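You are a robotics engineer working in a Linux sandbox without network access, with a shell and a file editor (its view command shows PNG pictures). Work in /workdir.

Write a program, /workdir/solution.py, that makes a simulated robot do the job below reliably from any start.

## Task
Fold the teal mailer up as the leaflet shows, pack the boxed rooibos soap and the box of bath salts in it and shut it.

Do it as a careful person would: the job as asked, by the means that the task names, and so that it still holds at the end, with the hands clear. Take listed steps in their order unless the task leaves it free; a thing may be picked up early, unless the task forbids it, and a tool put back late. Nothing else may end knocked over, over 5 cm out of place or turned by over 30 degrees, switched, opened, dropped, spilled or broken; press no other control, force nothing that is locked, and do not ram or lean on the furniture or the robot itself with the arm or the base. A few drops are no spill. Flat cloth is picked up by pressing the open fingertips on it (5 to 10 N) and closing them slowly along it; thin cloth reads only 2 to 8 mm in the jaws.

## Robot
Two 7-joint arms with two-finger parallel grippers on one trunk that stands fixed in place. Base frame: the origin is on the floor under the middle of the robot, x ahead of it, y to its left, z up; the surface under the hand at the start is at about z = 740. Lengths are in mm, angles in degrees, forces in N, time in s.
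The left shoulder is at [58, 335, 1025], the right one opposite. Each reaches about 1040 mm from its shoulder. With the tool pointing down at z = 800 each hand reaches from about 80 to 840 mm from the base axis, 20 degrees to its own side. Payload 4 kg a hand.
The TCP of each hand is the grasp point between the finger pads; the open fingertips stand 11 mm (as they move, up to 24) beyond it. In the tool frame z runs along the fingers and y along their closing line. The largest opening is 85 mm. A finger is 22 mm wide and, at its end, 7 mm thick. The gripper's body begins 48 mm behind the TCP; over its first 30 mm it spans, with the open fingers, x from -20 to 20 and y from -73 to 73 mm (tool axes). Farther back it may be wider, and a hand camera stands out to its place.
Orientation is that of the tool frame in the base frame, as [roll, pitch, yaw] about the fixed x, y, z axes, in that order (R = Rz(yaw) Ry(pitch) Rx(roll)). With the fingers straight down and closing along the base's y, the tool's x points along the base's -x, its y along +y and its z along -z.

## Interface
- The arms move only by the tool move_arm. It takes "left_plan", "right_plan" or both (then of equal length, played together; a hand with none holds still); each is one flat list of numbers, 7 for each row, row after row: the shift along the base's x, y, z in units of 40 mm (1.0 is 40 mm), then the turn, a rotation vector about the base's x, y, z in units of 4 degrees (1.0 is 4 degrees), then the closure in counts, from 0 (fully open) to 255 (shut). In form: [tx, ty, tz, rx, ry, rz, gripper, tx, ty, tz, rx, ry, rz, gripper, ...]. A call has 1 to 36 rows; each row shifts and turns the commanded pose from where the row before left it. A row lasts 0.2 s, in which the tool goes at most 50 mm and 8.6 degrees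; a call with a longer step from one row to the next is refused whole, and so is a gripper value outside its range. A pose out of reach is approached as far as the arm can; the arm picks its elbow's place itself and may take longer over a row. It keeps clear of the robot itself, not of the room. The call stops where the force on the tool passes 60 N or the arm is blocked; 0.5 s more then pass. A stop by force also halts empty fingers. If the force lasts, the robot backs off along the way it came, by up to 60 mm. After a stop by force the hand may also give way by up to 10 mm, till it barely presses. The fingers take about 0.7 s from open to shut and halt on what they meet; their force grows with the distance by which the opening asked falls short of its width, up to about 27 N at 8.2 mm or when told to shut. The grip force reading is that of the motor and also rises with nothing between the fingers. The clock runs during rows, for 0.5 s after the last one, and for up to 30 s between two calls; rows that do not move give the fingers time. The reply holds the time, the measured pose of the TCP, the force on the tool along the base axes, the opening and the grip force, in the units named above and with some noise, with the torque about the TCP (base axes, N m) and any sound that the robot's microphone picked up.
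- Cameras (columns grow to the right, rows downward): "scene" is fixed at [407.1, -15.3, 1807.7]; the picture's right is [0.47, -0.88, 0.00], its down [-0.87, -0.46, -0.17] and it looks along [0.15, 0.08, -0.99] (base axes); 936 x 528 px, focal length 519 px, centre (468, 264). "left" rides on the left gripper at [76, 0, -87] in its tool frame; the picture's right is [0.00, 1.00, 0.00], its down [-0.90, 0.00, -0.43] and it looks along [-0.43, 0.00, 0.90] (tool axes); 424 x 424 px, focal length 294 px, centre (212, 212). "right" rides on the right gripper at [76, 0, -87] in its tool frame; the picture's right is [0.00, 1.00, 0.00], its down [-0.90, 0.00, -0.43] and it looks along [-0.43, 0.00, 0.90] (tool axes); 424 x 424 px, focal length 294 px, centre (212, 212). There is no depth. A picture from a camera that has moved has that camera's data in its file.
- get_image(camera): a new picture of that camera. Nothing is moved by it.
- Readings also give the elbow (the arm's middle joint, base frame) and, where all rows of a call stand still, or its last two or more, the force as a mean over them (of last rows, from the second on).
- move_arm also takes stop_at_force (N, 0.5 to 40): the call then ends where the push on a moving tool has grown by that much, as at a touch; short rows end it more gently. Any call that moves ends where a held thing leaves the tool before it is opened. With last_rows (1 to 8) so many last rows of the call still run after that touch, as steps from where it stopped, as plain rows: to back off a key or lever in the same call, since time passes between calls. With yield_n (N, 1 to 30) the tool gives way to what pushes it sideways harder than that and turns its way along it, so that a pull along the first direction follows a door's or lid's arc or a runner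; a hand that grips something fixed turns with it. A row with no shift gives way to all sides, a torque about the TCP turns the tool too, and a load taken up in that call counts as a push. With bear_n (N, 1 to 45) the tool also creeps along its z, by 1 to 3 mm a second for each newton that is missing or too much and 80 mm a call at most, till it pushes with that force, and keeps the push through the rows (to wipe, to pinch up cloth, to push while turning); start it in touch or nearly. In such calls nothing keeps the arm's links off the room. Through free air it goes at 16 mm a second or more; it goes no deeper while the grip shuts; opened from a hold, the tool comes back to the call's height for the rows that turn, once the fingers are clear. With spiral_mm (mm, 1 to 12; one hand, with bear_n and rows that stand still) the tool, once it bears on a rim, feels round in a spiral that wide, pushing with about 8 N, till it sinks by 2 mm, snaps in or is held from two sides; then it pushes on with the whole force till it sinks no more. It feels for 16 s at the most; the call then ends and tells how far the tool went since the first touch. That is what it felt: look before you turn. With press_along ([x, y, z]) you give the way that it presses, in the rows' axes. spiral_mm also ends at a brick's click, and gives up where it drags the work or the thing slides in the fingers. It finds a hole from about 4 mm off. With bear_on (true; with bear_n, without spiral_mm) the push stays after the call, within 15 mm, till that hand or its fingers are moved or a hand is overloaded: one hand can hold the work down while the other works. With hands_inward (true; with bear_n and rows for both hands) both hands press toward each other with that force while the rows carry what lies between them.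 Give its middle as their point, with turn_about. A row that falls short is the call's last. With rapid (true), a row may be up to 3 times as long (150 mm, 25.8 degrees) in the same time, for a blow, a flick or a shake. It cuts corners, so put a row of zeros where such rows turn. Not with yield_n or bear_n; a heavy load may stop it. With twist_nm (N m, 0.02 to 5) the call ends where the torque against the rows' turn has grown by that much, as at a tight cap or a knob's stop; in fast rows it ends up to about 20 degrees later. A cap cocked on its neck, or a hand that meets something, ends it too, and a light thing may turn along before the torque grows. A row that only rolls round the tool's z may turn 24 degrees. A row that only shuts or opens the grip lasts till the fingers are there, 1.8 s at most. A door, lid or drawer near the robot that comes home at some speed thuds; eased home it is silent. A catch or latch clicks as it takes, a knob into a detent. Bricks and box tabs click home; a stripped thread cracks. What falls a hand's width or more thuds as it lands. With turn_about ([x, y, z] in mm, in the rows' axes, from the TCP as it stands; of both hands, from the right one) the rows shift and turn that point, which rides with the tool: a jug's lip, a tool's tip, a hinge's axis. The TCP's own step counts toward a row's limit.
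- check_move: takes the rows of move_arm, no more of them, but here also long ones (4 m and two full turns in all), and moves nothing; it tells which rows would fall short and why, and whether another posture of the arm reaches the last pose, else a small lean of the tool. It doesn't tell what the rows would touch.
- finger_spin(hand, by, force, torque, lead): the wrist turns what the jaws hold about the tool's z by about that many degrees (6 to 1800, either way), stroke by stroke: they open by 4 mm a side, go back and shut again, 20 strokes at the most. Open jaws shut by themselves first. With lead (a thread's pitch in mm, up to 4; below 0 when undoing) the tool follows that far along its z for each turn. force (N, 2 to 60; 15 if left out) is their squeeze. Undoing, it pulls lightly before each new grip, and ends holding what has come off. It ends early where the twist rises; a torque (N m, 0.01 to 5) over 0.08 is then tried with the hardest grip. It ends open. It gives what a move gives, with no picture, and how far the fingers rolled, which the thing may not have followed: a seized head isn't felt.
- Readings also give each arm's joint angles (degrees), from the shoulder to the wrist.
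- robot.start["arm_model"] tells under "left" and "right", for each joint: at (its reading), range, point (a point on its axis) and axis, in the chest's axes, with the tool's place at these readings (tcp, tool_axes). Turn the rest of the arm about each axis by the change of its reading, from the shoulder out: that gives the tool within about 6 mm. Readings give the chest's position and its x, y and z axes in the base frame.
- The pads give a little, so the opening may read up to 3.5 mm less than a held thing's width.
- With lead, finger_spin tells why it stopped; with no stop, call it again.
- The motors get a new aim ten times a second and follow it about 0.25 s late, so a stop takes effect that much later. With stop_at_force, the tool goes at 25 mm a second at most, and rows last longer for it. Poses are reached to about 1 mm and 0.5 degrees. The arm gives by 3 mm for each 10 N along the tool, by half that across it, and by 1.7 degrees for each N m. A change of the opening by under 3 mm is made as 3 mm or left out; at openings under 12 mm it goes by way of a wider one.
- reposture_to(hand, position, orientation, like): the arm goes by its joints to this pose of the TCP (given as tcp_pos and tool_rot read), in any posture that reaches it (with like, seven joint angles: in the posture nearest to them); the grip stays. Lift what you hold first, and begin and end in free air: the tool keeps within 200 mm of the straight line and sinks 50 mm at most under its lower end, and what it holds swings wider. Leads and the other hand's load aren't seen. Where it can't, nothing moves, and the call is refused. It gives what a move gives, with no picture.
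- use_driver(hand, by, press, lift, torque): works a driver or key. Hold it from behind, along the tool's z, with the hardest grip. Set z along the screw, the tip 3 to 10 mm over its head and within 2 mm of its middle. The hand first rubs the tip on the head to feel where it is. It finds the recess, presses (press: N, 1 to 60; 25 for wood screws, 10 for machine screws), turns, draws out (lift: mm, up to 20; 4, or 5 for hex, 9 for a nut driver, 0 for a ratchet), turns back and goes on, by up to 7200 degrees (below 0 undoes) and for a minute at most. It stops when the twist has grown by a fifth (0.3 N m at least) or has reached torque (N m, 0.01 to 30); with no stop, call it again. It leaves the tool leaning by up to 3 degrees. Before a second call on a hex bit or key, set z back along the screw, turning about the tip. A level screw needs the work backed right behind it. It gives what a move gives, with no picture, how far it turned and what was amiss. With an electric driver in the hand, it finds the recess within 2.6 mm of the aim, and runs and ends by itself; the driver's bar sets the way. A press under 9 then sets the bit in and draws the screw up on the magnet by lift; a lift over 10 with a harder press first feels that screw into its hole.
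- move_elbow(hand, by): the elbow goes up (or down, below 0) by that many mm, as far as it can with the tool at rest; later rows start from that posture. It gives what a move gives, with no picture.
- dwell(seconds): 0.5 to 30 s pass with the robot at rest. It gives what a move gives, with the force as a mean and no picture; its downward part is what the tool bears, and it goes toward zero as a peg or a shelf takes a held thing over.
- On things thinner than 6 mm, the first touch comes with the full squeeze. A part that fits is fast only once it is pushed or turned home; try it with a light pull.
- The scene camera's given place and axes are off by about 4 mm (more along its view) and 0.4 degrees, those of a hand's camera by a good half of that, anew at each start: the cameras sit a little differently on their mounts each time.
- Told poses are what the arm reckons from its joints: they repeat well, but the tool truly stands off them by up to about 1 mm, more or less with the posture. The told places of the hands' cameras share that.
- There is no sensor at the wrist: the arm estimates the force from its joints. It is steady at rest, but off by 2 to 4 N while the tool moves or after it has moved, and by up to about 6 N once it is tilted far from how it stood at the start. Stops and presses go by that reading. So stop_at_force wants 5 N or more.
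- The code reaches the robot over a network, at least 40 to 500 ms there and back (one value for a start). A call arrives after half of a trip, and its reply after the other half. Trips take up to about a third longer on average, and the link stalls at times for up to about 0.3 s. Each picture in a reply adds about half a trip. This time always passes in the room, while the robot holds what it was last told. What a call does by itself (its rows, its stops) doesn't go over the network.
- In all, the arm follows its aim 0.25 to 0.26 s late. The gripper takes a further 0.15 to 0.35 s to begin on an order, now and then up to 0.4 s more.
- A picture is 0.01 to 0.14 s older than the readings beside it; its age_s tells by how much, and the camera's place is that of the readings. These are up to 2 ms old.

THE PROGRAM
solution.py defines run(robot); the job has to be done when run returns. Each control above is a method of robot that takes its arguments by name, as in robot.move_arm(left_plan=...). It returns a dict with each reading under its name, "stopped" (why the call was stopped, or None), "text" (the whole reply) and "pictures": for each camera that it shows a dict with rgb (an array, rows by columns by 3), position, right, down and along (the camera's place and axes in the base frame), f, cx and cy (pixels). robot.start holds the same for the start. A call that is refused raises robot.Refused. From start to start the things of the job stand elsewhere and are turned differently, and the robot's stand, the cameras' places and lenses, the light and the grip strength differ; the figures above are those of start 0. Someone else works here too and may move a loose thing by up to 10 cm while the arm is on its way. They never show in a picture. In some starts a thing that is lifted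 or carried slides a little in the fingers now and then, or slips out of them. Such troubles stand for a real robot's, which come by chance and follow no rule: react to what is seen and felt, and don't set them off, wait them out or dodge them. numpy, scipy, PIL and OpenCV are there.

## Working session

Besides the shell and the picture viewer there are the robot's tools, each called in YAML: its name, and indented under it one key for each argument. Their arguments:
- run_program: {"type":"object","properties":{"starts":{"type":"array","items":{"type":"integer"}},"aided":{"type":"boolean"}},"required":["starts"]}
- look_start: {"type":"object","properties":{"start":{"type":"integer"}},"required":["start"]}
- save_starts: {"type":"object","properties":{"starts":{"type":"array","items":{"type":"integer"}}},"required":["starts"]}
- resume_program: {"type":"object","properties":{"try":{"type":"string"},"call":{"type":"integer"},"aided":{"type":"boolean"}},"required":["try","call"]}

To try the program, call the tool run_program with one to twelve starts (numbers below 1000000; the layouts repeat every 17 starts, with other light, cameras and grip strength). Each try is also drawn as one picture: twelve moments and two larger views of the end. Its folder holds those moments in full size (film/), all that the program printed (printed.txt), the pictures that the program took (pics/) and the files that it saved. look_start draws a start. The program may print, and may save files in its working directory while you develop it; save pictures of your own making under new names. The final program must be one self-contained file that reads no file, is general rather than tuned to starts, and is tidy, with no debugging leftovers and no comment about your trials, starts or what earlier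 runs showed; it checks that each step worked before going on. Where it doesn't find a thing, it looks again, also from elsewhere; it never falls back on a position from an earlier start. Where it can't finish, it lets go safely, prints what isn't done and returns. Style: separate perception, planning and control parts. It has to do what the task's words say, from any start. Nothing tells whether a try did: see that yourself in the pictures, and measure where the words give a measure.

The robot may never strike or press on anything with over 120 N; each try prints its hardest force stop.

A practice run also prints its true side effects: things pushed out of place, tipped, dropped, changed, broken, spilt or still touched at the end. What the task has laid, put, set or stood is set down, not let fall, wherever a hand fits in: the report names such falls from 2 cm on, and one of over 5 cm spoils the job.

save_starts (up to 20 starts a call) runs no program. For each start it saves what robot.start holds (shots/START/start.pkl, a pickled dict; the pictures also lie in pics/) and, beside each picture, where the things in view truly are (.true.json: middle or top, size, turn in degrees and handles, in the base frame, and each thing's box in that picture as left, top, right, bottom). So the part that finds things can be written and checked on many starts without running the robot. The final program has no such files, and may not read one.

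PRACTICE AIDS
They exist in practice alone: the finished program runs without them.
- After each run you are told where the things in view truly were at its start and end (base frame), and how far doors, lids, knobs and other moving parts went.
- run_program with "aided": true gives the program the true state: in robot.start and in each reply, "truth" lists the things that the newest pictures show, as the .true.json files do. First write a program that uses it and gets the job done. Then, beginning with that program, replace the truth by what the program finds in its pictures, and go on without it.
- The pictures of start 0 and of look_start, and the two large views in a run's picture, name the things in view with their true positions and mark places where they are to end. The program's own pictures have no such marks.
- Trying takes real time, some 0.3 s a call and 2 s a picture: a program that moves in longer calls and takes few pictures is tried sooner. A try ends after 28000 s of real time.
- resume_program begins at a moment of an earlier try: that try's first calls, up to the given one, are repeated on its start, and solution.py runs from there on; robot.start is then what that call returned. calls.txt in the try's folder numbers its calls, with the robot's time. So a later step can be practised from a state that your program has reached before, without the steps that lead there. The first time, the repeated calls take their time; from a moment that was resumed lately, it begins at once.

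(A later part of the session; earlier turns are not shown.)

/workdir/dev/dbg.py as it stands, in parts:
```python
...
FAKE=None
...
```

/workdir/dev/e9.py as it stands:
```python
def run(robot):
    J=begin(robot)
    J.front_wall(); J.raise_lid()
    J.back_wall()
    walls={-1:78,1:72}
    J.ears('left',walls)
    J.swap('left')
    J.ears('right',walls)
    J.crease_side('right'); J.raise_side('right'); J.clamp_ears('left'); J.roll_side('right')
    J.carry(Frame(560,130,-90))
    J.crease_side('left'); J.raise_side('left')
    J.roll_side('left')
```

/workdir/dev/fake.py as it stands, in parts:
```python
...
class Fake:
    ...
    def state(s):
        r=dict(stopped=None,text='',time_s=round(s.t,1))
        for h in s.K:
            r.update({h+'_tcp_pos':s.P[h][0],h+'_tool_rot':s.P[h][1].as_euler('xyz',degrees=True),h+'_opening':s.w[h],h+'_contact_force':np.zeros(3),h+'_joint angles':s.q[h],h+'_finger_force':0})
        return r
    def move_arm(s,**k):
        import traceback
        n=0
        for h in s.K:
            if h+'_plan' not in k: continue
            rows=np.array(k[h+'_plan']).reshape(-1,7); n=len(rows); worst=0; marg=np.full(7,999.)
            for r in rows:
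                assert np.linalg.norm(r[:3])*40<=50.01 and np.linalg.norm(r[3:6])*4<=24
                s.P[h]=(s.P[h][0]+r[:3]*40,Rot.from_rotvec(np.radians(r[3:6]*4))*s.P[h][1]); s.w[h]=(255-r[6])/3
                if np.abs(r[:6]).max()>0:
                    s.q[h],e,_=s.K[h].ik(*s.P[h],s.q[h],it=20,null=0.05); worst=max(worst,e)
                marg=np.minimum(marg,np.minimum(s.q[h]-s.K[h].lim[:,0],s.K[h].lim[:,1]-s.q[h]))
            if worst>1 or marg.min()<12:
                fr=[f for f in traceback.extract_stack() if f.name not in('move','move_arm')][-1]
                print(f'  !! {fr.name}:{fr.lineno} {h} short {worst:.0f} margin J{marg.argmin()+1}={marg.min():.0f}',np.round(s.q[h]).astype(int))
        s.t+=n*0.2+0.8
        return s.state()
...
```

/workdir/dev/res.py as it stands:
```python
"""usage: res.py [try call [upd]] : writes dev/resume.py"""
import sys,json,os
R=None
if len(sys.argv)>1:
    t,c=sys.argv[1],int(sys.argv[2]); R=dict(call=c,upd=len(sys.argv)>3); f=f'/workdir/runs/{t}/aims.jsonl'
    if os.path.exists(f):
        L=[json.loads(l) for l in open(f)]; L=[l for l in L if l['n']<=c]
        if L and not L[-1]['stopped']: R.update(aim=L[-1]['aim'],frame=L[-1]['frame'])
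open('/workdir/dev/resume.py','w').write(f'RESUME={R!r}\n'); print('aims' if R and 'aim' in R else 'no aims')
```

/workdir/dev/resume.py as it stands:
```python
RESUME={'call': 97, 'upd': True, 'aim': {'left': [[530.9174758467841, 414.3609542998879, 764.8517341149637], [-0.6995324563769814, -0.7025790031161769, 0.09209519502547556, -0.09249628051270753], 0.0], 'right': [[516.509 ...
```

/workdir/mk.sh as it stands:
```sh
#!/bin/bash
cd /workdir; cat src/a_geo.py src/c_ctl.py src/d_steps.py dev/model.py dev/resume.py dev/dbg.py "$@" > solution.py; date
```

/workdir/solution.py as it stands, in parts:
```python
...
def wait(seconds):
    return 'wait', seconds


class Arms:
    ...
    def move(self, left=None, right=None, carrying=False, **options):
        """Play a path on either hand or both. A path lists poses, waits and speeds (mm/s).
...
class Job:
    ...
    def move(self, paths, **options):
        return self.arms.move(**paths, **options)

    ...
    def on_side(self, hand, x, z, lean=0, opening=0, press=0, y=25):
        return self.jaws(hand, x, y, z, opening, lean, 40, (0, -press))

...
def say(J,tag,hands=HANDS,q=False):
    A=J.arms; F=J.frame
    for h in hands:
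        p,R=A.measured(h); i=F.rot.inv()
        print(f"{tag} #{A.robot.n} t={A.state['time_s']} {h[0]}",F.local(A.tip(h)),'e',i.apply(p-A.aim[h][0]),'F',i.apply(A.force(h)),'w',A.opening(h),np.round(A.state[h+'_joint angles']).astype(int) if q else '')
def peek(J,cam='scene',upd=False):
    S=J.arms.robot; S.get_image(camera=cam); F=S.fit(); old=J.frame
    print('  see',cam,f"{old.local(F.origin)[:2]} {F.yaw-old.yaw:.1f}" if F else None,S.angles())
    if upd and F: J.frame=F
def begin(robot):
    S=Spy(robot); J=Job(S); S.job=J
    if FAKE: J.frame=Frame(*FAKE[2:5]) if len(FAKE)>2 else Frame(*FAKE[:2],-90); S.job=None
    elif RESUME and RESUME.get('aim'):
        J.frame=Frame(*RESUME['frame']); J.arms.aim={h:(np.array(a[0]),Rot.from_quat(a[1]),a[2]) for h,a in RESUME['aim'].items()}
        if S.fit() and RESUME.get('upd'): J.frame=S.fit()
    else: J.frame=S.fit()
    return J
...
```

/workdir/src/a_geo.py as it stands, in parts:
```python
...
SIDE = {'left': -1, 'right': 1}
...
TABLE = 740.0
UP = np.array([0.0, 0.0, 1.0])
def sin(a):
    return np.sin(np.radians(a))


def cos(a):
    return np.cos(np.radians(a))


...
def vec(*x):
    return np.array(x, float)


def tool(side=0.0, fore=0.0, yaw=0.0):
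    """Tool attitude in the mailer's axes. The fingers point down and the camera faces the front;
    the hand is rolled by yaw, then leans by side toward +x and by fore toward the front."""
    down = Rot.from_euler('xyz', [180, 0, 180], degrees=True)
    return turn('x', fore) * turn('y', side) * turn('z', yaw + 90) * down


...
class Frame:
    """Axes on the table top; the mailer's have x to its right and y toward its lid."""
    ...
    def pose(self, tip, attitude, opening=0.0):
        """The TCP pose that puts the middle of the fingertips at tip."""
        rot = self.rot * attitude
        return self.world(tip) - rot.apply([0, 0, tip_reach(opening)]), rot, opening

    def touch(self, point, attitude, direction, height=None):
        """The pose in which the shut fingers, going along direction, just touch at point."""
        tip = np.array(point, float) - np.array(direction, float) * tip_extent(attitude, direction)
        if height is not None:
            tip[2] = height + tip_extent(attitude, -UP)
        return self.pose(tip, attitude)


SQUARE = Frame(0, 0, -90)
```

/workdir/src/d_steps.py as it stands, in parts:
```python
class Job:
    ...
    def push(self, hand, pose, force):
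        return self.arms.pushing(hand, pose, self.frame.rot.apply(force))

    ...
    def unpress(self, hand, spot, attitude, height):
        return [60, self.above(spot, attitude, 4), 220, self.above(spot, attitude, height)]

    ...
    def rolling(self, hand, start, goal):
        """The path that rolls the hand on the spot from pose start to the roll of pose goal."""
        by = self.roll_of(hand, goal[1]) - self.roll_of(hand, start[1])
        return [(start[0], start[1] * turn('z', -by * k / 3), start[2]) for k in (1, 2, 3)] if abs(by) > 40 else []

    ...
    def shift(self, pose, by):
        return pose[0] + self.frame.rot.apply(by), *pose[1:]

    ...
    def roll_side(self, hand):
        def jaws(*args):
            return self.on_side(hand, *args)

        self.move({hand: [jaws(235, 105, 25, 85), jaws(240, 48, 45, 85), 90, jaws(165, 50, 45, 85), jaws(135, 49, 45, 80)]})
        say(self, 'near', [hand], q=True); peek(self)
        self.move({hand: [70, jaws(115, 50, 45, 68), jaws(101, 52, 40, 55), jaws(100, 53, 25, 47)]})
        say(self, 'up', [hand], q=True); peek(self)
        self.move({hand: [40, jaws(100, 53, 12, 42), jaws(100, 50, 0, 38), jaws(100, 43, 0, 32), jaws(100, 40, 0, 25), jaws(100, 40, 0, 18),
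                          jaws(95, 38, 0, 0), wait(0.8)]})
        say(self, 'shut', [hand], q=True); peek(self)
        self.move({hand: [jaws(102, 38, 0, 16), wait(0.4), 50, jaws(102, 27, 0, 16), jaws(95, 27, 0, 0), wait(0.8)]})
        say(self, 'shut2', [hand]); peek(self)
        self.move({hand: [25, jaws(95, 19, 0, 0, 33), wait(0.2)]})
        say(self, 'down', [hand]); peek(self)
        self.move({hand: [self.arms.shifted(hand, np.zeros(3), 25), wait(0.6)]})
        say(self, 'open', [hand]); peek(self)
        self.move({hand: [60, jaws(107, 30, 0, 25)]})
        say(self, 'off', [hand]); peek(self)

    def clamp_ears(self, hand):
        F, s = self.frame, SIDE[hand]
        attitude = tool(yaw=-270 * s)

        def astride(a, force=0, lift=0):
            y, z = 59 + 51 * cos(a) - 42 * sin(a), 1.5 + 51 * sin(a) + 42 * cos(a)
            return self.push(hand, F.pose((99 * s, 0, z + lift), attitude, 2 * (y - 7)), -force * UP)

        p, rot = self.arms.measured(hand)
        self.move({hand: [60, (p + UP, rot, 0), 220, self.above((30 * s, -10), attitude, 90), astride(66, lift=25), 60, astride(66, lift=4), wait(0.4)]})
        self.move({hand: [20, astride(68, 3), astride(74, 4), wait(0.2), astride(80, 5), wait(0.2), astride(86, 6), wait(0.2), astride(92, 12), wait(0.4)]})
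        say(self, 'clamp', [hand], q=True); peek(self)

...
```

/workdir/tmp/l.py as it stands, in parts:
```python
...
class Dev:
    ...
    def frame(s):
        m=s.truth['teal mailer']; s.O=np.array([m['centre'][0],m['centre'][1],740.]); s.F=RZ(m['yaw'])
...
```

resume_program:
  try: "030_start0"
  call: 97
  aided: true

```text
start 0: the program ran to its end; ended at 230 s after 24 calls; force stops 0; side effects: gift mailer is still touched; gift mailer left inner is still touched; picture: runs/031_start0/film.png
truly, at the start (base frame, mm): teal mailer middle [577.0, 259.0, 741.0], turned -113.0 degrees; boxed rooibos soap middle [573.0, -173.0, 757.0], turned -58.0 degrees; teal mailer inside top [581.0, 257.0, 743.0], turned -113.0 degrees; box of bath salts middle [652.0, -125.0, 757.0], turned -58.0 degrees; teal mailer front wall middle [494.0, 295.0, 741.0], turned to 0.0 degrees (shut 90.0, open 0.0); toiletries board middle [612.0, -149.0, 744.0], turned -58.0 degrees; teal mailer left front ear middle [544.0, 405.0, 741.0], turned to -0.0 degrees (shut 90.0, open 0.0); teal mailer right front ear middle [447.0, 183.0, 741.0], turned to -0.0 degrees (shut 90.0, open 0.0); teal mailer left outer wall middle [629.0, 378.0, 741.0], turned to -0.0 degrees (shut 90.0, open 0.0); teal mailer right outer wall middle [525.0, 139.0, 741.0], turned to -0.0 degrees (shut 90.0, open 0.0); teal mailer back wall middle [660.0, 222.0, 741.0], turned to -0.0 degrees (shut 90.0, open 0.0); teal mailer left wall top middle [643.0, 410.0, 741.0], turned to 0.0 degrees (shut 90.0, open 0.0); teal mailer right wall top middle [512.0, 107.0, 741.0], turned to 0.0 degrees (shut 90.0, open 0.0); teal mailer left back ear middle [707.0, 334.0, 741.0], turned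 to 0.0 degrees (shut 90.0, open 0.0); teal mailer right back ear middle [611.0, 112.0, 741.0], turned to 0.0 degrees (shut 90.0, open 0.0); teal mailer left inner wall middle [657.0, 441.0, 741.0], turned to 0.0 degrees (shut 90.0, open 0.0)
truly, at the end (base frame, mm): teal mailer middle [534.0, 160.0, 741.0], turned -90.0 degrees; boxed rooibos soap middle [573.0, -173.0, 757.0], turned -58.0 degrees; teal mailer inside top [538.0, 160.0, 743.0], turned -90.0 degrees; box of bath salts middle [652.0, -125.0, 757.0], turned -58.0 degrees; teal mailer left inner wall middle [534.0, 245.0, 779.0], turned to 111.0 degrees (shut 90.0, open 0.0); teal mailer left outer wall middle [534.0, 258.0, 773.0], turned to 89.2 degrees (shut 90.0, open 0.0); teal mailer left wall top middle [534.0, 256.0, 807.0], turned to 53.3 degrees (shut 90.0, open 0.0); teal mailer left back ear middle [568.0, 255.0, 773.0], turned to 89.5 degrees (shut 90.0, open 0.0); teal mailer left front ear middle [501.0, 255.0, 772.0], turned to 89.5 degrees (shut 90.0, open 0.0); teal mailer right inner wall middle [534.0, 68.0, 774.0], turned to 90.0 degrees (shut 90.0, open 0.0); teal mailer front wall middle [475.0, 160.0, 773.0], turned to 88.9 degrees (shut 90.0, open 0.0); teal mailer right outer wall middle [534.0, 61.0, 773.0], turned to 89.5 degrees (shut 90.0, open 0.0); teal mailer right wall top middle [534.0, 64.0, 805.0], turned to 89.3 degrees (shut 90.0, open 0.0); teal mailer back wall middle [595.0, 160.0, 773.0], turned to 87.8 degrees (shut 90.0, open 0.0); teal mailer left lid wing middle [604.0, 270.0, 862.0], turned to -0.6 degrees (shut 90.0, open 0.0); teal mailer lid middle [604.0, 160.0, 861.0], turned to -6.0 degrees (shut 90.0, open 0.0)
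truly, parts that move: teal mailer front wall turns from 90 (shut) to 0 (open) degrees: 0 at the start, 0 to 91.2 on the way, 88.9 at the end; teal mailer left front ear turns from 90 (shut) to 0 (open) degrees: -0 at the start, -0 to 90.2 on the way, 89.5 at the end; teal mailer right front ear turns from 90 (shut) to 0 (open) degrees: -0 at the start, -0 to -0 on the way, -0 at the end; teal mailer left outer wall turns from 90 (shut) to 0 (open) degrees: -0 at the start, -0.1 to 90.5 on the way, 89.2 at the end; teal mailer right outer wall turns from 90 (shut) to 0 (open) degrees: -0 at the start, -0 to 89.7 on the way, 89.5 at the end; teal mailer back wall turns from 90 (shut) to 0 (open) degrees: -0 at the start, -0 to 91 on the way, 87.8 at the end; teal mailer left wall top turns from 90 (shut) to 0 (open) degrees: 0 at the start, -1.5 to 64.5 on the way, 53.3 at the end; teal mailer right wall top turns from 90 (shut) to 0 (open) degrees: 0 at the start, 0 to 91.1 on the way, 89.3 at the end
pinch #99 t=198.1 l [-190.8  -28.8   32.3] e [ 2.9 -0.8  0.2] F [ 1.2 -1.   0. ] w 3.3 [-21  52  12  96 -48  68  63]
  see scene [-0.2 -0.2] 0.2 bw=91 fw=89 lbe=77 lfe=81 liw=39 low=4 lwt=7 lid=-6 riw=90 row=90 rwt=90
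100 #101 t=200.8 l [-163.8  -28.4   40. ] e [ 2.9 -0.9 -0.5] F [ 3.1 -2.3  0.5] w 3.3 
  see scene [-0.4 -0.2] 0.2 bw=91 fw=89 lbe=77 lfe=81 liw=86 low=2 lwt=11 lid=-6 riw=90 row=90 rwt=90
lifted #103 t=205.5 l [-95.9 -27.3 109.7] e [-0.5  0.4 -1. ] F [-1.9 -3.8 -9.6] w 3.3 [ 49  40  47  97 -16  57   0]
  see scene [-0.6  0.8] -0.4 bw=87 fw=89 lbe=89 lfe=89 liw=21 low=84 lid=-6 riw=90 row=90 rwt=89
off #105 t=208.2 l [-155.1  -27.6  135.2] e [ 0.   0.3 -0.4] F [-0.4 -1.  -0.3] w 49.5 
  see scene [-0.8  0.9] -0.4 bw=87 fw=89 lbe=83 lfe=84 liw=41 low=42 lid=-6 riw=90 row=90 rwt=89
near #107 t=213.5 l [-106.7    6.7   70.9] e [0.2 0.  0.1] F [-0.2 -4.2  1.5] w 80.7 [-27  50  -1 121 -91  56 130]
  see scene [-0.8  0.9] -0.4 bw=87 fw=89 lbe=89 lfe=89 liw=64 low=84 lwt=6 lid=-6 riw=90 row=90 rwt=89
up #109 t=215.2 l [-78.8  18.1  60.8] e [-0.1 -0.4  0.1] F [-0.6 -1.2  2.1] w 47.5 [  -3   41    8  134 -128   47  143]
  see scene [-0.8  0.9] -0.4 bw=87 fw=89 lbe=90 lfe=90 liw=93 low=90 lwt=11 lid=-6 riw=90 row=90 rwt=89
  TXT ['stopped in row 10 (left hand): the held thing left the tool; the commanded pose is now the measured one']
shut #112 t=219.6 l [-94.6  25.7  39.6] e [0.4 0.5 1.7] F [-0.8 -2.8  4.7] w 11.7 [  44   46   41  137 -159   37  134]
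  see scene [-0.6  0.6] -0.2 bw=88 fw=89 lbe=90 lfe=90 liw=127 low=90 lwt=48 lid=-6 riw=90 row=90 rwt=89
shut2 #114 t=222.6 l [-95.9  26.2  27.5] e [-0.8  1.   0.6] F [-1.2  0.6  2.5] w 9.2 
  see scene [-0.6  0. ] -0.2 bw=88 fw=89 lbe=90 lfe=90 liw=123 low=90 lwt=56 lid=-6 riw=90 row=90 rwt=89
down #116 t=224.8 l [-95.7  26.4  21.9] e [ 1.2  6.3 20.5] F [-2.1 -0.9 40.4] w 9.2 
  see scene [-0.6 -0.2] -0.4 bw=88 fw=89 lbe=90 lfe=90 liw=115 low=90 lwt=64 lid=-6 riw=90 row=90 rwt=89
open #118 t=228.2 l [-96.   25.3  22.5] e [ 1.   5.8 21.1] F [ 0.1 -0.1  2.9] w 25.3 
  see scene [-0.6 -0.2] -0.4 bw=88 fw=89 lbe=90 lfe=90 liw=113 low=90 lwt=57 lid=-6 riw=90 row=90 rwt=89
off #120 t=229.7 l [-93.1  25.   30.4] e [ 1.2 -0.   0.3] F [ 0.1 -1.5 -0.6] w 25.3 
  see scene [-0.6 -0.2] -0.4 bw=88 fw=89 lbe=90 lfe=90 liw=111 low=89 lwt=53 lid=-6 riw=90 row=90 rwt=89
```

```bash
cd /workdir && grep -n "def roll_side" -A22 runs/027_start0/solution.py | tail -16; grep -n "def run" -A20 runs/027_start0/solution.py; cat > dev/e8.py <<'EOF'
def run(robot):
    J=begin(robot); hand='left'
    jaws=lambda *a: J.on_side(hand,*a)
    J.move({hand: [jaws(102, 36, 0, 16), wait(0.4), 50, jaws(102, 30, 0, 16), jaws(100, 30, 0, 10), wait(0.8)]})
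    say(J, 'loose', [hand]); peek(J)
    J.move({hand: [20, jaws(100, 22, 0, 10)]})
    say(J, 'touch', [hand]); peek(J)
    J.move({hand: [20, jaws(100, 17, 0, 10, 15)]})
    say(J, 'press15', [hand]); peek(J)
    J.move({hand: [20, jaws(100, 16, 0, 10, 33)]})
    say(J, 'press33', [hand]); peek(J)
    J.move({hand: [60, jaws(100, 22, 0, 10), jaws(107, 22, 0, 25), wait(0.4)]})
    say(J, 'off', [hand]); peek(J)
EOF
python3 dev/res.py 031_start0 113; ./mk.sh dev/e8.py; tail -14 runs/031_start0/calls.txt
```

```text
383-            tip = vec(s * x, y, z) - across * np.sign(across[0]) * s * opening / 2
384-            return self.push(hand, F.pose(tip, attitude, opening), -force * UP)
385-
386-        here = self.arms.shifted(hand, F.rot.apply([15 * s, 0, 10]))
387-        first = jaws(182, 56, 45, 55)
388-        self.move({hand: [here, *self.rolling(hand, here, first), first, 80, jaws(140, 53, 45, 55), 60, jaws(118, 57, 40, 50), jaws(101, 57, 30, 47)]})
389-        say(self, 'up', [hand], q=True); peek(self)
390-        self.move({hand: [40, jaws(100, 55, 14, 42), jaws(100, 52, 0, 39), 30, jaws(100, 44, 0, 32), jaws(100, 39, 0, 25)]})
391-        say(self, '60', [hand], q=True); peek(self)
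392-        self.move({hand: [20, jaws(100, 36, 0, 16), jaws(95, 35, 0, 0), wait(0.8)]})
393-        say(self, 'shut', [hand]); peek(self)
394-        for force in (15, 30, 42):
395-            self.move({hand: [15, jaws(95, 24, 0, 0, force), wait(0.4)]})
396-            say(self, 'down', [hand]); peek(self)
397-        self.move({hand: [15, self.arms.shifted(hand, F.rot.apply([0, 0, 6]), 25), wait(0.8)]})
398-        say(self, 'open', [hand]); peek(self)
478:def run(robot):
479-    J=begin(robot)
480-    J.roll_side('right')
aims
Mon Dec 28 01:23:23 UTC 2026
108 213.6 s get_image
109 215.2 s move_arm
110 215.3 s get_image
111 218.3 s move_arm
112 219.6 s move_arm
113 219.8 s get_image
114 222.6 s move_arm
115 222.7 s get_image
116 224.8 s move_arm
117 225.0 s get_image
118 228.2 s move_arm
119 228.3 s get_image
120 229.7 s move_arm
121 229.8 s get_image
```

resume_program:
  try: "031_start0"
  call: 113
  aided: true

```text
start 0: the program ran to its end; ended at 230 s after 10 calls; force stops 0; side effects: gift mailer is still touched; gift mailer left inner is still touched; picture: runs/032_start0/film.png
truly, at the start (base frame, mm): teal mailer middle [577.0, 259.0, 741.0], turned -113.0 degrees; boxed rooibos soap middle [573.0, -173.0, 757.0], turned -58.0 degrees; teal mailer inside top [581.0, 257.0, 743.0], turned -113.0 degrees; box of bath salts middle [652.0, -125.0, 757.0], turned -58.0 degrees; teal mailer front wall middle [494.0, 295.0, 741.0], turned to 0.0 degrees (shut 90.0, open 0.0); toiletries board middle [612.0, -149.0, 744.0], turned -58.0 degrees; teal mailer left front ear middle [544.0, 405.0, 741.0], turned to -0.0 degrees (shut 90.0, open 0.0); teal mailer right front ear middle [447.0, 183.0, 741.0], turned to -0.0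 degrees (shut 90.0, open 0.0); teal mailer left outer wall middle [629.0, 378.0, 741.0], turned to -0.0 degrees (shut 90.0, open 0.0); teal mailer right outer wall middle [525.0, 139.0, 741.0], turned to -0.0 degrees (shut 90.0, open 0.0); teal mailer back wall middle [660.0, 222.0, 741.0], turned to -0.0 degrees (shut 90.0, open 0.0); teal mailer left wall top middle [643.0, 410.0, 741.0], turned to 0.0 degrees (shut 90.0, open 0.0); teal mailer right wall top middle [512.0, 107.0, 741.0], turned to 0.0 degrees (shut 90.0, open 0.0); teal mailer left back ear middle [707.0, 334.0, 741.0], turned to 0.0 degrees (shut 90.0, open 0.0); teal mailer right back ear middle [611.0, 112.0, 741.0], turned to 0.0 degrees (shut 90.0, open 0.0); teal mailer left inner wall middle [657.0, 441.0, 741.0], turned to 0.0 degrees (shut 90.0, open 0.0)
truly, at the end (base frame, mm): teal mailer middle [534.0, 160.0, 741.0], turned -90.0 degrees; boxed rooibos soap middle [573.0, -173.0, 757.0], turned -58.0 degrees; teal mailer inside top [538.0, 160.0, 743.0], turned -90.0 degrees; box of bath salts middle [652.0, -125.0, 757.0], turned -58.0 degrees; teal mailer left inner wall middle [534.0, 246.0, 778.0], turned to 112.6 degrees (shut 90.0, open 0.0); teal mailer left outer wall middle [534.0, 258.0, 773.0], turned to 89.5 degrees (shut 90.0, open 0.0); teal mailer left back ear middle [568.0, 255.0, 773.0], turned to 89.5 degrees (shut 90.0, open 0.0); teal mailer left wall top middle [534.0, 256.0, 807.0], turned to 54.8 degrees (shut 90.0, open 0.0); teal mailer front wall middle [475.0, 160.0, 773.0], turned to 88.8 degrees (shut 90.0, open 0.0); teal mailer right outer wall middle [534.0, 61.0, 773.0], turned to 89.5 degrees (shut 90.0, open 0.0); teal mailer right wall top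 middle [534.0, 65.0, 805.0], turned to 89.3 degrees (shut 90.0, open 0.0); teal mailer back wall middle [595.0, 160.0, 773.0], turned to 87.8 degrees (shut 90.0, open 0.0); teal mailer left lid wing middle [605.0, 270.0, 862.0], turned to -0.6 degrees (shut 90.0, open 0.0); teal mailer lid middle [604.0, 160.0, 861.0], turned to -6.0 degrees (shut 90.0, open 0.0); teal mailer right lid wing middle [604.0, 49.0, 862.0], turned to -0.5 degrees (shut 90.0, open 0.0); teal mailer tuck flap middle [616.0, 160.0, 946.0], turned to 0.9 degrees (shut 90.0, open 0.0)
truly, parts that move: teal mailer front wall turns from 90 (shut) to 0 (open) degrees: 0 at the start, 0 to 89.4 on the way, 88.8 at the end; teal mailer left front ear turns from 90 (shut) to 0 (open) degrees: -0 at the start, -0 to 90.2 on the way, 89.5 at the end; teal mailer right front ear turns from 90 (shut) to 0 (open) degrees: -0 at the start, -0 to -0 on the way, -0 at the end; teal mailer left outer wall turns from 90 (shut) to 0 (open) degrees: -0 at the start, -0 to 90.5 on the way, 89.5 at the end; teal mailer right outer wall turns from 90 (shut) to 0 (open) degrees: -0 at the start, -0 to 89.6 on the way, 89.5 at the end; teal mailer back wall turns from 90 (shut) to 0 (open) degrees: -0 at the start, -0 to 90.9 on the way, 87.8 at the end; teal mailer left wall top turns from 90 (shut) to 0 (open) degrees: 0 at the start, -1.5 to 69.9 on the way, 54.8 at the end; teal mailer right wall top turns from 90 (shut) to 0 (open) degrees: 0 at the start, 0 to 89.6 on the way, 89.3 at the end
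loose #114 t=222.4 l [-94.9  25.8  33. ] e [0.1 0.7 2.9] F [-0.6 -3.1  8.5] w 12.1 
  see scene [-0.6  0.8] -0.4 bw=88 fw=89 lbe=90 lfe=90 liw=124 low=90 lwt=52 lid=-6 row=90 rwt=89
touch #116 t=223.7 l [-94.4  26.3  24.9] e [0.5 1.2 2.8] F [-0.7 -2.9  7.5] w 12.1 
  see scene [-0.6  0.6] -0.6 bw=88 fw=89 lbe=90 lfe=90 liw=123 low=90 lwt=53 lid=-6 row=90 rwt=89
press15 #118 t=225.3 l [-95.   25.9  19.1] e [ 1.   3.5 10.4] F [-0.4 -1.7 24.6] w 11.7 
  see scene [-0.6  0.6] -0.6 bw=88 fw=89 lbe=90 lfe=90 liw=108 low=90 lwt=70 lid=-6 row=90 rwt=89
press33 #120 t=226.9 l [-95.   25.2  18. ] e [ 2.   6.2 20.2] F [ 1.   1.5 43.5] w 11.7 
  see scene [-0.6  0. ] -0.6 bw=88 fw=89 lbe=90 lfe=90 liw=107 low=90 lwt=70 lid=-6 row=90 rwt=89
off #122 t=229.4 l [-93.4  25.6  22.3] e [1.  0.5 0.2] F [ 0.4 -2.3  0.7] w 24.9 
  see scene [-0.6 -0.2] -0.4 bw=88 fw=89 lbe=90 lfe=90 liw=113 low=90 lwt=55 lid=-6 row=90 rwt=89
```

```bash
cd /workdir && cat > dev/e8.py <<'EOF'
def run(robot):
    J=begin(robot); hand='left'
    jaws=lambda *a: J.on_side(hand,*a)
    J.move({hand: [jaws(102, 36, 0, 17), wait(0.4), 50, jaws(102, 26, 0, 17), jaws(98, 26, 0, 6), wait(0.8)]})
    say(J, 'loose', [hand]); peek(J); print(J.arms.state['left_finger_force'])
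    J.move({hand: [20, jaws(98, 17, 0, 6, 15)]})
    say(J, 'press15', [hand]); peek(J)
    J.move({hand: [20, jaws(98, 16, 0, 6, 30)]})
    say(J, 'press30', [hand]); peek(J)
    J.move({hand: [60, jaws(98, 19, 0, 6), jaws(107, 22, 0, 25), wait(0.4)]})
    say(J, 'off', [hand]); peek(J)
EOF
./mk.sh dev/e8.py
```

```text
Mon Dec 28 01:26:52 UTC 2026
```

resume_program:
  try: "031_start0"
  call: 113
  aided: true

```text
start 0: the program ran to its end; ended at 228 s after 8 calls; force stops 0; side effects: gift mailer is still touched; picture: runs/033_start0/film.png
truly, at the start (base frame, mm): teal mailer middle [577.0, 259.0, 741.0], turned -113.0 degrees; boxed rooibos soap middle [573.0, -173.0, 757.0], turned -58.0 degrees; teal mailer inside top [581.0, 257.0, 743.0], turned -113.0 degrees; box of bath salts middle [652.0, -125.0, 757.0], turned -58.0 degrees; teal mailer front wall middle [494.0, 295.0, 741.0], turned to 0.0 degrees (shut 90.0, open 0.0); toiletries board middle [612.0, -149.0, 744.0], turned -58.0 degrees; teal mailer left front ear middle [544.0, 405.0, 741.0], turned to -0.0 degrees (shut 90.0, open 0.0); teal mailer right front ear middle [447.0, 183.0, 741.0], turned to -0.0 degrees (shut 90.0, open 0.0); teal mailer left outer wall middle [629.0, 378.0, 741.0], turned to -0.0 degrees (shut 90.0, open 0.0); teal mailer right outer wall middle [525.0, 139.0, 741.0], turned to -0.0 degrees (shut 90.0, open 0.0); teal mailer back wall middle [660.0, 222.0, 741.0], turned to -0.0 degrees (shut 90.0, open 0.0); teal mailer left wall top middle [643.0, 410.0, 741.0], turned to 0.0 degrees (shut 90.0, open 0.0); teal mailer right wall top middle [512.0, 107.0, 741.0], turned to 0.0 degrees (shut 90.0, open 0.0); teal mailer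 left back ear middle [707.0, 334.0, 741.0], turned to 0.0 degrees (shut 90.0, open 0.0); teal mailer right back ear middle [611.0, 112.0, 741.0], turned to 0.0 degrees (shut 90.0, open 0.0); teal mailer left inner wall middle [657.0, 441.0, 741.0], turned to 0.0 degrees (shut 90.0, open 0.0)
truly, at the end (base frame, mm): teal mailer middle [534.0, 160.0, 741.0], turned -90.0 degrees; boxed rooibos soap middle [573.0, -173.0, 757.0], turned -58.0 degrees; teal mailer inside top [538.0, 160.0, 743.0], turned -90.0 degrees; box of bath salts middle [652.0, -125.0, 757.0], turned -58.0 degrees; teal mailer left inner wall middle [534.0, 251.0, 774.0], turned to 94.5 degrees (shut 90.0, open 0.0); teal mailer left outer wall middle [534.0, 258.0, 773.0], turned to 89.6 degrees (shut 90.0, open 0.0); teal mailer left wall top middle [534.0, 255.0, 805.0], turned to 84.8 degrees (shut 90.0, open 0.0); teal mailer front wall middle [475.0, 160.0, 773.0], turned to 89.1 degrees (shut 90.0, open 0.0); teal mailer right outer wall middle [534.0, 61.0, 773.0], turned to 89.6 degrees (shut 90.0, open 0.0); teal mailer right wall top middle [534.0, 64.0, 805.0], turned to 89.4 degrees (shut 90.0, open 0.0); teal mailer back wall middle [594.0, 160.0, 773.0], turned to 89.0 degrees (shut 90.0, open 0.0); teal mailer left lid wing middle [602.0, 270.0, 862.0], turned to -0.6 degrees (shut 90.0, open 0.0); teal mailer lid middle [601.0, 160.0, 862.0], turned to -5.9 degrees (shut 90.0, open 0.0); teal mailer right lid wing middle [602.0, 49.0, 862.0], turned to -0.5 degrees (shut 90.0, open 0.0); teal mailer tuck flap middle [611.0, 160.0, 946.0], turned to 0.9 degrees (shut 90.0, open 0.0); toiletries board middle [612.0, -149.0, 744.0], turned -58.0 degrees
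truly, parts that move: teal mailer front wall turns from 90 (shut) to 0 (open) degrees: 0 at the start, 0 to 89.1 on the way, 89.1 at the end; teal mailer left front ear turns from 90 (shut) to 0 (open) degrees: -0 at the start, -0 to -0 on the way, -0 at the end; teal mailer right front ear turns from 90 (shut) to 0 (open) degrees: -0 at the start, -0 to -0 on the way, -0 at the end; teal mailer left outer wall turns from 90 (shut) to 0 (open) degrees: -0 at the start, -0 to 90.5 on the way, 89.6 at the end; teal mailer right outer wall turns from 90 (shut) to 0 (open) degrees: -0 at the start, -0 to 89.6 on the way, 89.6 at the end; teal mailer back wall turns from 90 (shut) to 0 (open) degrees: -0 at the start, -0 to 89 on the way, 89 at the end; teal mailer left wall top turns from 90 (shut) to 0 (open) degrees: 0 at the start, 0 to 85.8 on the way, 84.8 at the end; teal mailer right wall top turns from 90 (shut) to 0 (open) degrees: 0 at the start, 0 to 89.4 on the way, 89.4 at the end
loose #114 t=222.3 l [-95.8  25.9  29.9] e [-0.8  0.7  3.9] F [-1.7 -4.6  9.7] w 9.9 
  see scene [-0.6  0.8] -0.4 bw=88 fw=89 liw=122 low=90 lwt=56 lid=-6 row=90 rwt=89
12.5
press15 #116 t=224.1 l [-95.9  26.6  20.8] e [-0.   3.9 11.8] F [-0.9 -2.6 26.1] w 9.7 
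  see scene [-0.6  0.6] -0.6 bw=88 fw=89 liw=117 low=90 lwt=63 lid=-6 row=90 rwt=89
  TXT ['heard: click, click']
press30 #118 t=225.6 l [-96.2  26.4  17.6] e [ 0.6  6.6 18. ] F [-0.6 -0.4 39. ] w 9.7 
  see scene [-0.6  0.6] -0.6 bw=89 fw=89 liw=95 low=90 lwt=86 lid=-6 row=90 rwt=89
off #120 t=228.1 l [-93.6  26.1  21.8] e [ 0.8  1.1 -0.3] F [ 0.7 -2.6  1. ] w 25.3 
  see scene [-0.6 -0.2] -0.4 bw=89 fw=89 liw=94 low=90 lwt=85 lid=-6 row=90 rwt=89
```

```bash
cd /workdir && python3 - <<'EOF'
s=open('src/d_steps.py').read()
a=s.index("        self.move({hand: [40, jaws(100, 53, 12, 42)"); b=s.index("    def clamp_ears(self, hand):")
s=s[:a]+'''        self.move({hand: [40, jaws(100, 53, 12, 42), jaws(100, 50, 0, 38), jaws(100, 43, 0, 32), jaws(100, 40, 0, 25), jaws(100, 38, 0, 18),
                          jaws(101, 28, 0, 16), jaws(98, 28, 0, 6), wait(0.8)]})
        say(self, 'shut', [hand], q=True); peek(self)
        self.move({hand: [25, jaws(98, 16, 0, 6, 34), wait(0.4)]})
        say(self, 'down', [hand]); peek(self)
        self.move({hand: [80, jaws(98, 19, 0, 6), jaws(102, 21, 0, 14), wait(0.4), 40, jaws(102, 15, 0, 14, 22), 80, jaws(102, 19, 0, 14), jaws(107, 30, 0, 25)]})
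        say(self, 'off', [hand]); peek(self)

'''+s[b:]
s+='''
    def clear_hands(self):
        F = self.frame
        self.move(dict(left=[self.on_side('left', 107, 90, 0, 25, y=-15), F.pose((-220, -20, 150), tool(side=-20, yaw=150))],
                       right=self.unpress('right', (30, -12), tool(side=18, yaw=-270), 95) + [F.pose((150, -20, 130), tool(side=10, yaw=-200))]))
        say(self, 'clear', q=True); peek(self, upd=True)

    def pack(self, box, x):
        centre, yaw, (length, width, height) = box
        F, arms = self.frame, self.arms
        roll = (yaw + 170) % 180 - 170
        attitude = tool(yaw=roll)
        spot = centre + (SQUARE.rot * attitude).apply((8, 0, 0))

        def over(z, opening):
            return Frame(*spot[:2], -90).pose((0, 0, centre[2] - height / 2 - TABLE + z), attitude, opening)

        def inside(z, opening, x=x, y=-6):
            return F.pose((x, y, z), tool(), opening)

        grip = width - 4
        high = over(100, 85)
        self.move(dict(right=[*self.rolling('right', arms.aim['right'], high), high, over(30, 85), 80, over(6, width + 22), over(6, grip), wait(0.6)]))
        say(self, 'grip', ['right'], q=True); print(arms.state['right_finger_force']); peek(self, 'right')
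        self.move(dict(right=[100, over(85, grip), 200, inside(90, grip), 120, inside(25, grip), 40, inside(9, grip)]), carrying=True)
        say(self, 'in', ['right'], q=True); peek(self, 'right')
        self.move(dict(right=[inside(9, width + 6), wait(0.4), 100, inside(35, width + 6), 220, inside(90, width + 6)]))
        say(self, 'out', ['right']); peek(self)

    def nudge(self, x):
        def at(x, z):
            return self.frame.pose((x, -6, z), tool())

        self.move(dict(right=[at(x + 26, 90), at(x + 26, 35), 80, at(x + 26, 11), 50, at(x + 7, 11), at(x + 12, 11), 220, at(x + 12, 90)]))

    def on_lid(self, lid, u, x=0, front=0):
        return vec(x, 60, 64.5) + u * vec(0, cos(lid), sin(lid)) + front * vec(0, -sin(lid), cos(lid))

    def at_tuck(self, hand, bend, opening=0, x=62, press=0, lid=86):
        s = SIDE[hand]
        tip = self.on_lid(lid, 114.6 + 26 * cos(bend), s * x, 26 * sin(bend))
        return self.push(hand, self.frame.pose(tip, tool(side=85 * s, fore=lid + bend - 90, yaw=-90 * s), opening), -press * UP)

    def at_wing(self, hand, a, d=38, out=0, lid=86):
        s = SIDE[hand]
        x, front = 87.3 + d * cos(a) + 1.5 * sin(a) + out, d * sin(a) - 1.5 * cos(a) - 6.5 * (a < 90)
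        opening = max(20, front + np.interp(a, (100, 150), (22, 1.5))) if a < 150 else front + 1.5
        return self.frame.pose(self.on_lid(lid, 72, s * x, front - opening / 2), tool(side=80 * s, fore=lid - 90, yaw=-90 * s), opening)

    def bend_tuck(self):
        ready = self.at_tuck('right', 0, 60, 150)
        self.move(dict(right=[self.frame.pose((190, -10, 150), tool(side=30, yaw=-60), 60), ready, 120, self.at_tuck('right', 0, 60),
                              self.at_tuck('right', 0, 30), self.at_tuck('right', 0), wait(0.6)],
                       left=[self.at_wing('left', -35, out=70)]))
        say(self, 'tuck', q=True); peek(self)
        self.move(dict(right=[self.at_tuck('right', b, press=3) for b in range(0, 97, 8)]))
        say(self, 'bent', ['right'], q=True); peek(self)
        self.move(dict(right=[self.at_tuck('right', b, press=3) for b in range(90, 49, -8)]))
        say(self, 'rest', ['right']); peek(self)

    def fold_wing(self, hand, over=160):
        self.move({hand: [self.at_wing(hand, -35, out=70), self.at_wing(hand, -35, out=8), 70] + [self.at_wing(hand, a) for a in range(0, 91, 15)]})
        say(self, 'wing90', [hand], q=True); peek(self)
        self.move({hand: [60] + [self.at_wing(hand, a) for a in (105, 120, 130, 140, 150, over)] + [wait(0.6)]})
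        say(self, 'wing', [hand], q=True); peek(self)
        self.move({hand: [wait(2.4), 80] + [self.at_wing(hand, a) for a in (145, 130, 115, 100, 85)] + [220, self.at_wing(hand, 85, out=85)]})
        say(self, 'off', [hand]); peek(self)

    def pass_tuck(self):
        self.move(dict(left=[self.at_tuck('left', 50, 30, 160), 120, self.at_tuck('left', 50, 22), self.at_tuck('left', 50), wait(0.6)]))
        self.move(dict(left=[self.at_tuck('left', 50, press=3)],
                       right=[self.at_tuck('right', 50), self.at_tuck('right', 50, 25), wait(0.4), self.at_tuck('right', 50, 25, 180)]))
        say(self, 'passed', q=True); peek(self)

    def shut_lid(self):
        F, x = self.frame, 40

        def behind(y, out=0):
            return F.touch((55 + out, y, 45 + out / 2), tool(side=50, fore=-18, yaw=-180), (0, -1, 0))

        def on_corner(lid, bend, slack=0, r=30):
            upper = self.on_lid(lid, 114.6 - r, x, -1.5)
            lower = self.on_lid(lid, 114.6 + r * cos(bend) + 1.5 * sin(bend), x, r * sin(bend) - 1.5 * cos(bend))
            fore = max(lid + bend / 2 - 180, -12)
            across = vec(0, cos(fore), sin(fore))
            opening = (upper - lower) @ across + slack
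            return F.pose(lower + across * opening / 2, tool(fore=fore, yaw=90), opening)

        def on_top(lid, fore, press=0, lift=0):
            across = vec(0, cos(fore), sin(fore))
            return self.push('left', F.pose(self.on_lid(lid, 92, x, -1.5 - lift) - across * 35, tool(fore=fore, yaw=90), 70), -press * UP)

        self.move(dict(right=[behind(85, 130), behind(78), 60, behind(62)],
                       left=[wait(2), self.at_tuck('left', 50), self.at_tuck('left', 50, 25), wait(0.4), self.at_tuck('left', 50, 25, 130)]))
        first = on_corner(86, 50, 25)
        self.move(dict(left=[F.pose((-110, 40, 270), tool(side=-40, yaw=90), 50), self.shift(first, (0, 0, 50)), 100, self.shift(first, (0, 0, 10))]))
        say(self, 'above', q=True); peek(self)
        self.move(dict(left=[60] + [on_corner(lid, bend, slack) for lid, bend, slack in ((88, 55, 25), (90, 70, 20), (94, 85, 15), (100, 98, 8), (110, 108, 2))]))
        say(self, 'corner'); peek(self)
        self.move(dict(left=[60] + [on_corner(lid, 110) for lid in (116, 122, 128, 134, 140, 146)]))
        say(self, '146'); peek(self)
        self.move(dict(left=[40] + [on_corner(lid, 110) for lid in (152, 157, 162)]))
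        say(self, '162'); peek(self)
        self.move(dict(left=[60, on_top(162, 30), on_top(170, 20), 30, on_top(180, 12), on_top(181, 12, 8), wait(1)]))
        say(self, 'home'); peek(self)
        self.move(dict(left=[60, on_top(180, 12, lift=10), 220, on_top(180, 12, lift=90)], right=[behind(80), behind(85, 130)]))
        say(self, 'off'); peek(self)
'''
open('src/d_steps.py','w').write(s)
EOF
cat >> dev/dbg.py <<'EOF'
def goods(J,name):
    if FAKE: return (vec(573,-173,757),-58,(82,52,19)) if 'soap' in name else (vec(652,-125,757),-58,(100,46,18))
    t=J.arms.robot.truth[name]; return np.array(t['centre'])+[0,0,.4],t['yaw'],t['size']
SOAP,SALTS='boxed rooibos soap','box of bath salts'
EOF
cat >> dev/e9.py <<'EOF'
    J.clear_hands()
    J.pack(goods(J,SOAP),-22); J.nudge(-12); J.pack(goods(J,SALTS),25)
    J.bend_tuck(); J.fold_wing('left'); J.pass_tuck(); J.fold_wing('right'); J.shut_lid()
EOF
python3 dev/res.py; ./mk.sh dev/e9.py; python3 dev/fake.py 0 495 250
python3 - <<'EOF'
exec(open('/workdir/src/a_geo.py').read())
for y in (0,-58): print((SQUARE.rot*tool(yaw=y)).as_matrix().round(2))
EOF
```

```text
no aims
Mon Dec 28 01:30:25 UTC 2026
  !! front_wall:241 left short 0 margin J4=12 [-17  39 -36 133  60  25 110]
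  !! front_wall:244 left short 0 margin J4=12 [-19  41 -39 130  58  29 112]
  !! clear_hands:437 left short 0 margin J4=11 [-34  38 -30  88  -3  61  40]
0
0
  !! bend_tuck:489 right short 0 margin J7=0 [-28 110 -94  88  26  27 175]
  !! bend_tuck:491 right short 0 margin J7=4 [-27  94 -81  86  -7  28 150]
  !! shut_lid:529 left short 72 margin J4=0 [ 16  66 -40  15  31 113  62]
  !! shut_lid:531 left short 0 margin J6=7 [  7  57 -42  52  27  91  51]
time 267.99999999999994
[[-1.  0.  0.]
 [ 0.  1.  0.]
 [ 0.  0. -1.]]
[[-0.53  0.85  0.  ]
 [ 0.85  0.53  0.  ]
 [ 0.    0.   -1.  ]]
```

```bash
cd /workdir && python3 - <<'EOF'
s=open('dev/fake.py').read()
s=s.replace("if worst>1 or marg.min()<12:","import os\n            if worst>1 or marg.min()<12 or any(f.name in os.environ.get('V','').split() for f in traceback.extract_stack()):")
open('dev/fake.py','w').write(s)
s=open('src/d_steps.py').read()
s=s.replace("fore = max(lid + bend / 2 - 180, -12)","fore = max(lid + bend / 2 - 180, -3)")
open('src/d_steps.py','w').write(s)
EOF
sed -i 's/560,130/545,130/' dev/e9.py; ./mk.sh dev/e9.py; V="clear_hands pack bend_tuck fold_wing pass_tuck shut_lid" python3 dev/fake.py 0 495 250
```

```text
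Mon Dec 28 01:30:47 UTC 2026
  !! front_wall:241 left short 0 margin J4=12 [-17  39 -36 133  60  25 110]
  !! front_wall:244 left short 0 margin J4=12 [-19  41 -39 130  58  29 112]
  !! roll_side:400 left short 0 margin J4=12 [ -6  49 -35 131 -43 -49  35]
  !! clear_hands:437 left short 0 margin J4=8 [-35  36 -30  91  -3  60  41]
  !! clear_hands:437 right short 0 margin J7=34 [  2  47 -49  81  31  60 -74]
  !! pack:456 right short 0 margin J6=54 [ -4  55 -39  86  40  53  74]
0
  !! pack:458 right short 0 margin J6=33 [ 33  72 -40  43  40  74 119]
  !! pack:460 right short 0 margin J6=34 [ 34  67 -41  39  38  83 121]
  !! pack:456 right short 0 margin J6=37 [  4  64 -38  62  38  65  81]
0
  !! pack:458 right short 0 margin J6=39 [ 27  67 -40  56  40  69 118]
  !! pack:460 right short 0 margin J6=40 [ 28  62 -42  51  37  77 120]
  !! bend_tuck:485 left short 0 margin J6=25 [-43  87 -52  44 -20  92 110]
  !! bend_tuck:485 right short 0 margin J6=44 [-21  78 -58  80 -44  44 122]
  !! bend_tuck:489 right short 0 margin J7=0 [-29 109 -93  91  26  25 175]
  !! bend_tuck:491 right short 0 margin J7=5 [-28  95 -82  89  -5  25 148]
  !! fold_wing:495 left short 0 margin J6=25 [-43  79 -47  72 -29  72 120]
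  !! fold_wing:497 left short 0 margin J6=46 [-41  78 -47  75 -31  68 121]
  !! fold_wing:499 left short 0 margin J6=32 [-47  81 -45  61 -26  85 118]
  !! pass_tuck:503 left short 0 margin J7=12 [-50  83 -63  82 -23  61 163]
  !! pass_tuck:504 left short 0 margin J7=12 [-51  83 -63  82 -22  61 163]
  !! pass_tuck:504 right short 0 margin J7=20 [-41  90 -76  90 -12  39 155]
  !! fold_wing:495 right short 0 margin J7=25 [-22  81 -55  82 -39  42 124]
  !! fold_wing:497 right short 0 margin J2=44 [-19  82 -56  80 -40  40 124]
  !! fold_wing:499 right short 0 margin J2=44 [-30  79 -52  81 -36  52 123]
  !! shut_lid:526 left short 0 margin J7=12 [-54  83 -61  75 -21  71 162]
  !! shut_lid:526 right short 0 margin J6=47 [ -4  77 -47  57  -9  55 -14]
  !! shut_lid:529 left short 0 margin J7=19 [  9  52 -41  47  29  91  52]
  !! shut_lid:531 left short 0 margin J6=27 [  4  49 -44  69  31  77  44]
  !! shut_lid:533 left short 0 margin J4=37 [ 10  35 -37 108  58  40   6]
  !! shut_lid:535 left short 0 margin J4=21 [ 14  42 -43 124 103  51 -43]
  !! shut_lid:537 left short 0 margin J4=22 [  6  44 -44 108  60  43   4]
  !! shut_lid:539 left short 0 margin J4=37 [  1  35 -50 102  45  53  19]
  !! shut_lid:539 right short 0 margin J2=47 [-15  72 -47  55  -8  69 -12]
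time 267.7999999999999
```

```bash
cd /workdir && python3 - <<'EOF'
s=open('src/d_steps.py').read()
s=s.replace("fore=lid + bend - 90, yaw=-90 * s)","fore=lid + bend - 90, yaw=-270 * s)").replace("fore=lid - 90, yaw=-90 * s)","fore=lid - 90, yaw=-270 * s)")
s=s.replace("""        ready = self.at_tuck('right', 0, 60, 150)
        self.move(dict(right=[self.frame.pose((190, -10, 150), tool(side=30, yaw=-60), 60), ready, 120,""","""        ready, out = self.at_tuck('right', 0, 60, 150), self.frame.pose((190, -30, 150), tool(side=20), 60)
        self.move(dict(right=[out, *self.rolling('right', out, ready), ready, 120,""")
s=s.replace("F.pose((-220, -20, 150), tool(side=-20, yaw=150))]","F.pose((-220, -20, 150), tool(side=-20, yaw=200))]")
s=s.replace("""        self.move(dict(left=[F.pose((-110, 40, 270), tool(side=-40, yaw=90), 50), self.shift(first""","""        up = F.pose((-130, 20, 260), tool(side=-45, yaw=270), 25)
        self.move(dict(left=[up, *self.rolling('left', up, first), self.shift(first""")
s=s.replace("self.shift(first, (0, 0, 50)), 100","self.shift(first, (0, 0, 45)), 100")
open('src/d_steps.py','w').write(s)
EOF
./mk.sh dev/e9.py; V="bend_tuck fold_wing pass_tuck shut_lid" python3 dev/fake.py 0 495 250
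cat > dev/e8.py <<'EOF'
def run(robot):
    J=begin(robot); peek(J)
    J.clear_hands()
    J.pack(goods(J,SOAP),-22); J.nudge(-12); J.pack(goods(J,SALTS),25)
    J.bend_tuck(); J.fold_wing('left'); J.pass_tuck(); J.fold_wing('right')
EOF
python3 dev/res.py 033_start0 121 upd; ./mk.sh dev/e8.py
```

```text
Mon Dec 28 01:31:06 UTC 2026
  !! front_wall:241 left short 0 margin J4=12 [-17  39 -36 133  60  25 110]
  !! front_wall:244 left short 0 margin J4=12 [-19  41 -39 130  58  29 112]
  !! roll_side:400 left short 0 margin J4=12 [ -6  49 -35 131 -43 -49  35]
  !! clear_hands:437 left short 0 margin J4=8 [ -55   60  -82   91 -137  -73  132]
0
0
  !! bend_tuck:485 left short 0 margin J5=16 [ -46  101  -95   44 -159  -92   91]
  !! bend_tuck:485 right short 0 margin J7=39 [-20  78 -57  80 -45  45 -57]
  !! bend_tuck:489 right short 0 margin J2=37 [-27  89 -66  91 -48  31  54]
  !! bend_tuck:491 right short 0 margin J2=39 [-21  75 -52  90 -63  43  11]
  !! fold_wing:495 left short 0 margin J5=17 [ -51  103  -92   72 -157  -69   84]
  !! fold_wing:497 left short 0 margin J5=18 [ -48  103  -93   74 -156  -65   82]
  !! fold_wing:499 left short 0 margin J5=16 [ -53  102  -93   60 -159  -83   88]
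  !! pass_tuck:503 left short 0 margin J5=16 [ -53  105  -98   82 -156  -60  128]
  !! pass_tuck:504 left short 0 margin J5=19 [ -53  105  -98   82 -156  -60  128]
  !! pass_tuck:504 right short 0 margin J2=51 [-33  73 -49  90 -53  53   5]
  !! fold_wing:495 right short 0 margin J2=46 [-21  79 -52  82 -43  44 -54]
  !! fold_wing:497 right short 0 margin J2=46 [-18  80 -53  80 -45  41 -54]
  !! fold_wing:499 right short 0 margin J2=46 [-29  78 -49  81 -40  53 -55]
  !! shut_lid:526 left short 0 margin J5=16 [ -57  104  -98   75 -159  -70  130]
  !! shut_lid:526 right short 0 margin J6=47 [ -4  77 -47  57  -8  55 -15]
  !! shut_lid:530 left short 244 margin J6=0 [   4   75 -110   47  -90 -117  175]
  !! shut_lid:532 left short 206 margin J7=0 [  -1   82 -113   69  -92 -116  175]
  !! shut_lid:534 left short 124 margin J7=0 [ -8  62 -83 107 -94 -78 171]
  !! shut_lid:536 left short 0 margin J7=8 [  8  46 -53 124 -77 -59 139]
  !! shut_lid:538 left short 0 margin J7=0 [  -5   59  -69  108 -103  -64  174]
  !! shut_lid:540 left short 14 margin J7=0 [ -10   62  -91  102 -106  -85  175]
  !! shut_lid:540 right short 0 margin J2=47 [-15  72 -48  55  -8  69 -12]
time 270.9999999999999
aims
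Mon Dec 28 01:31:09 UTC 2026
```

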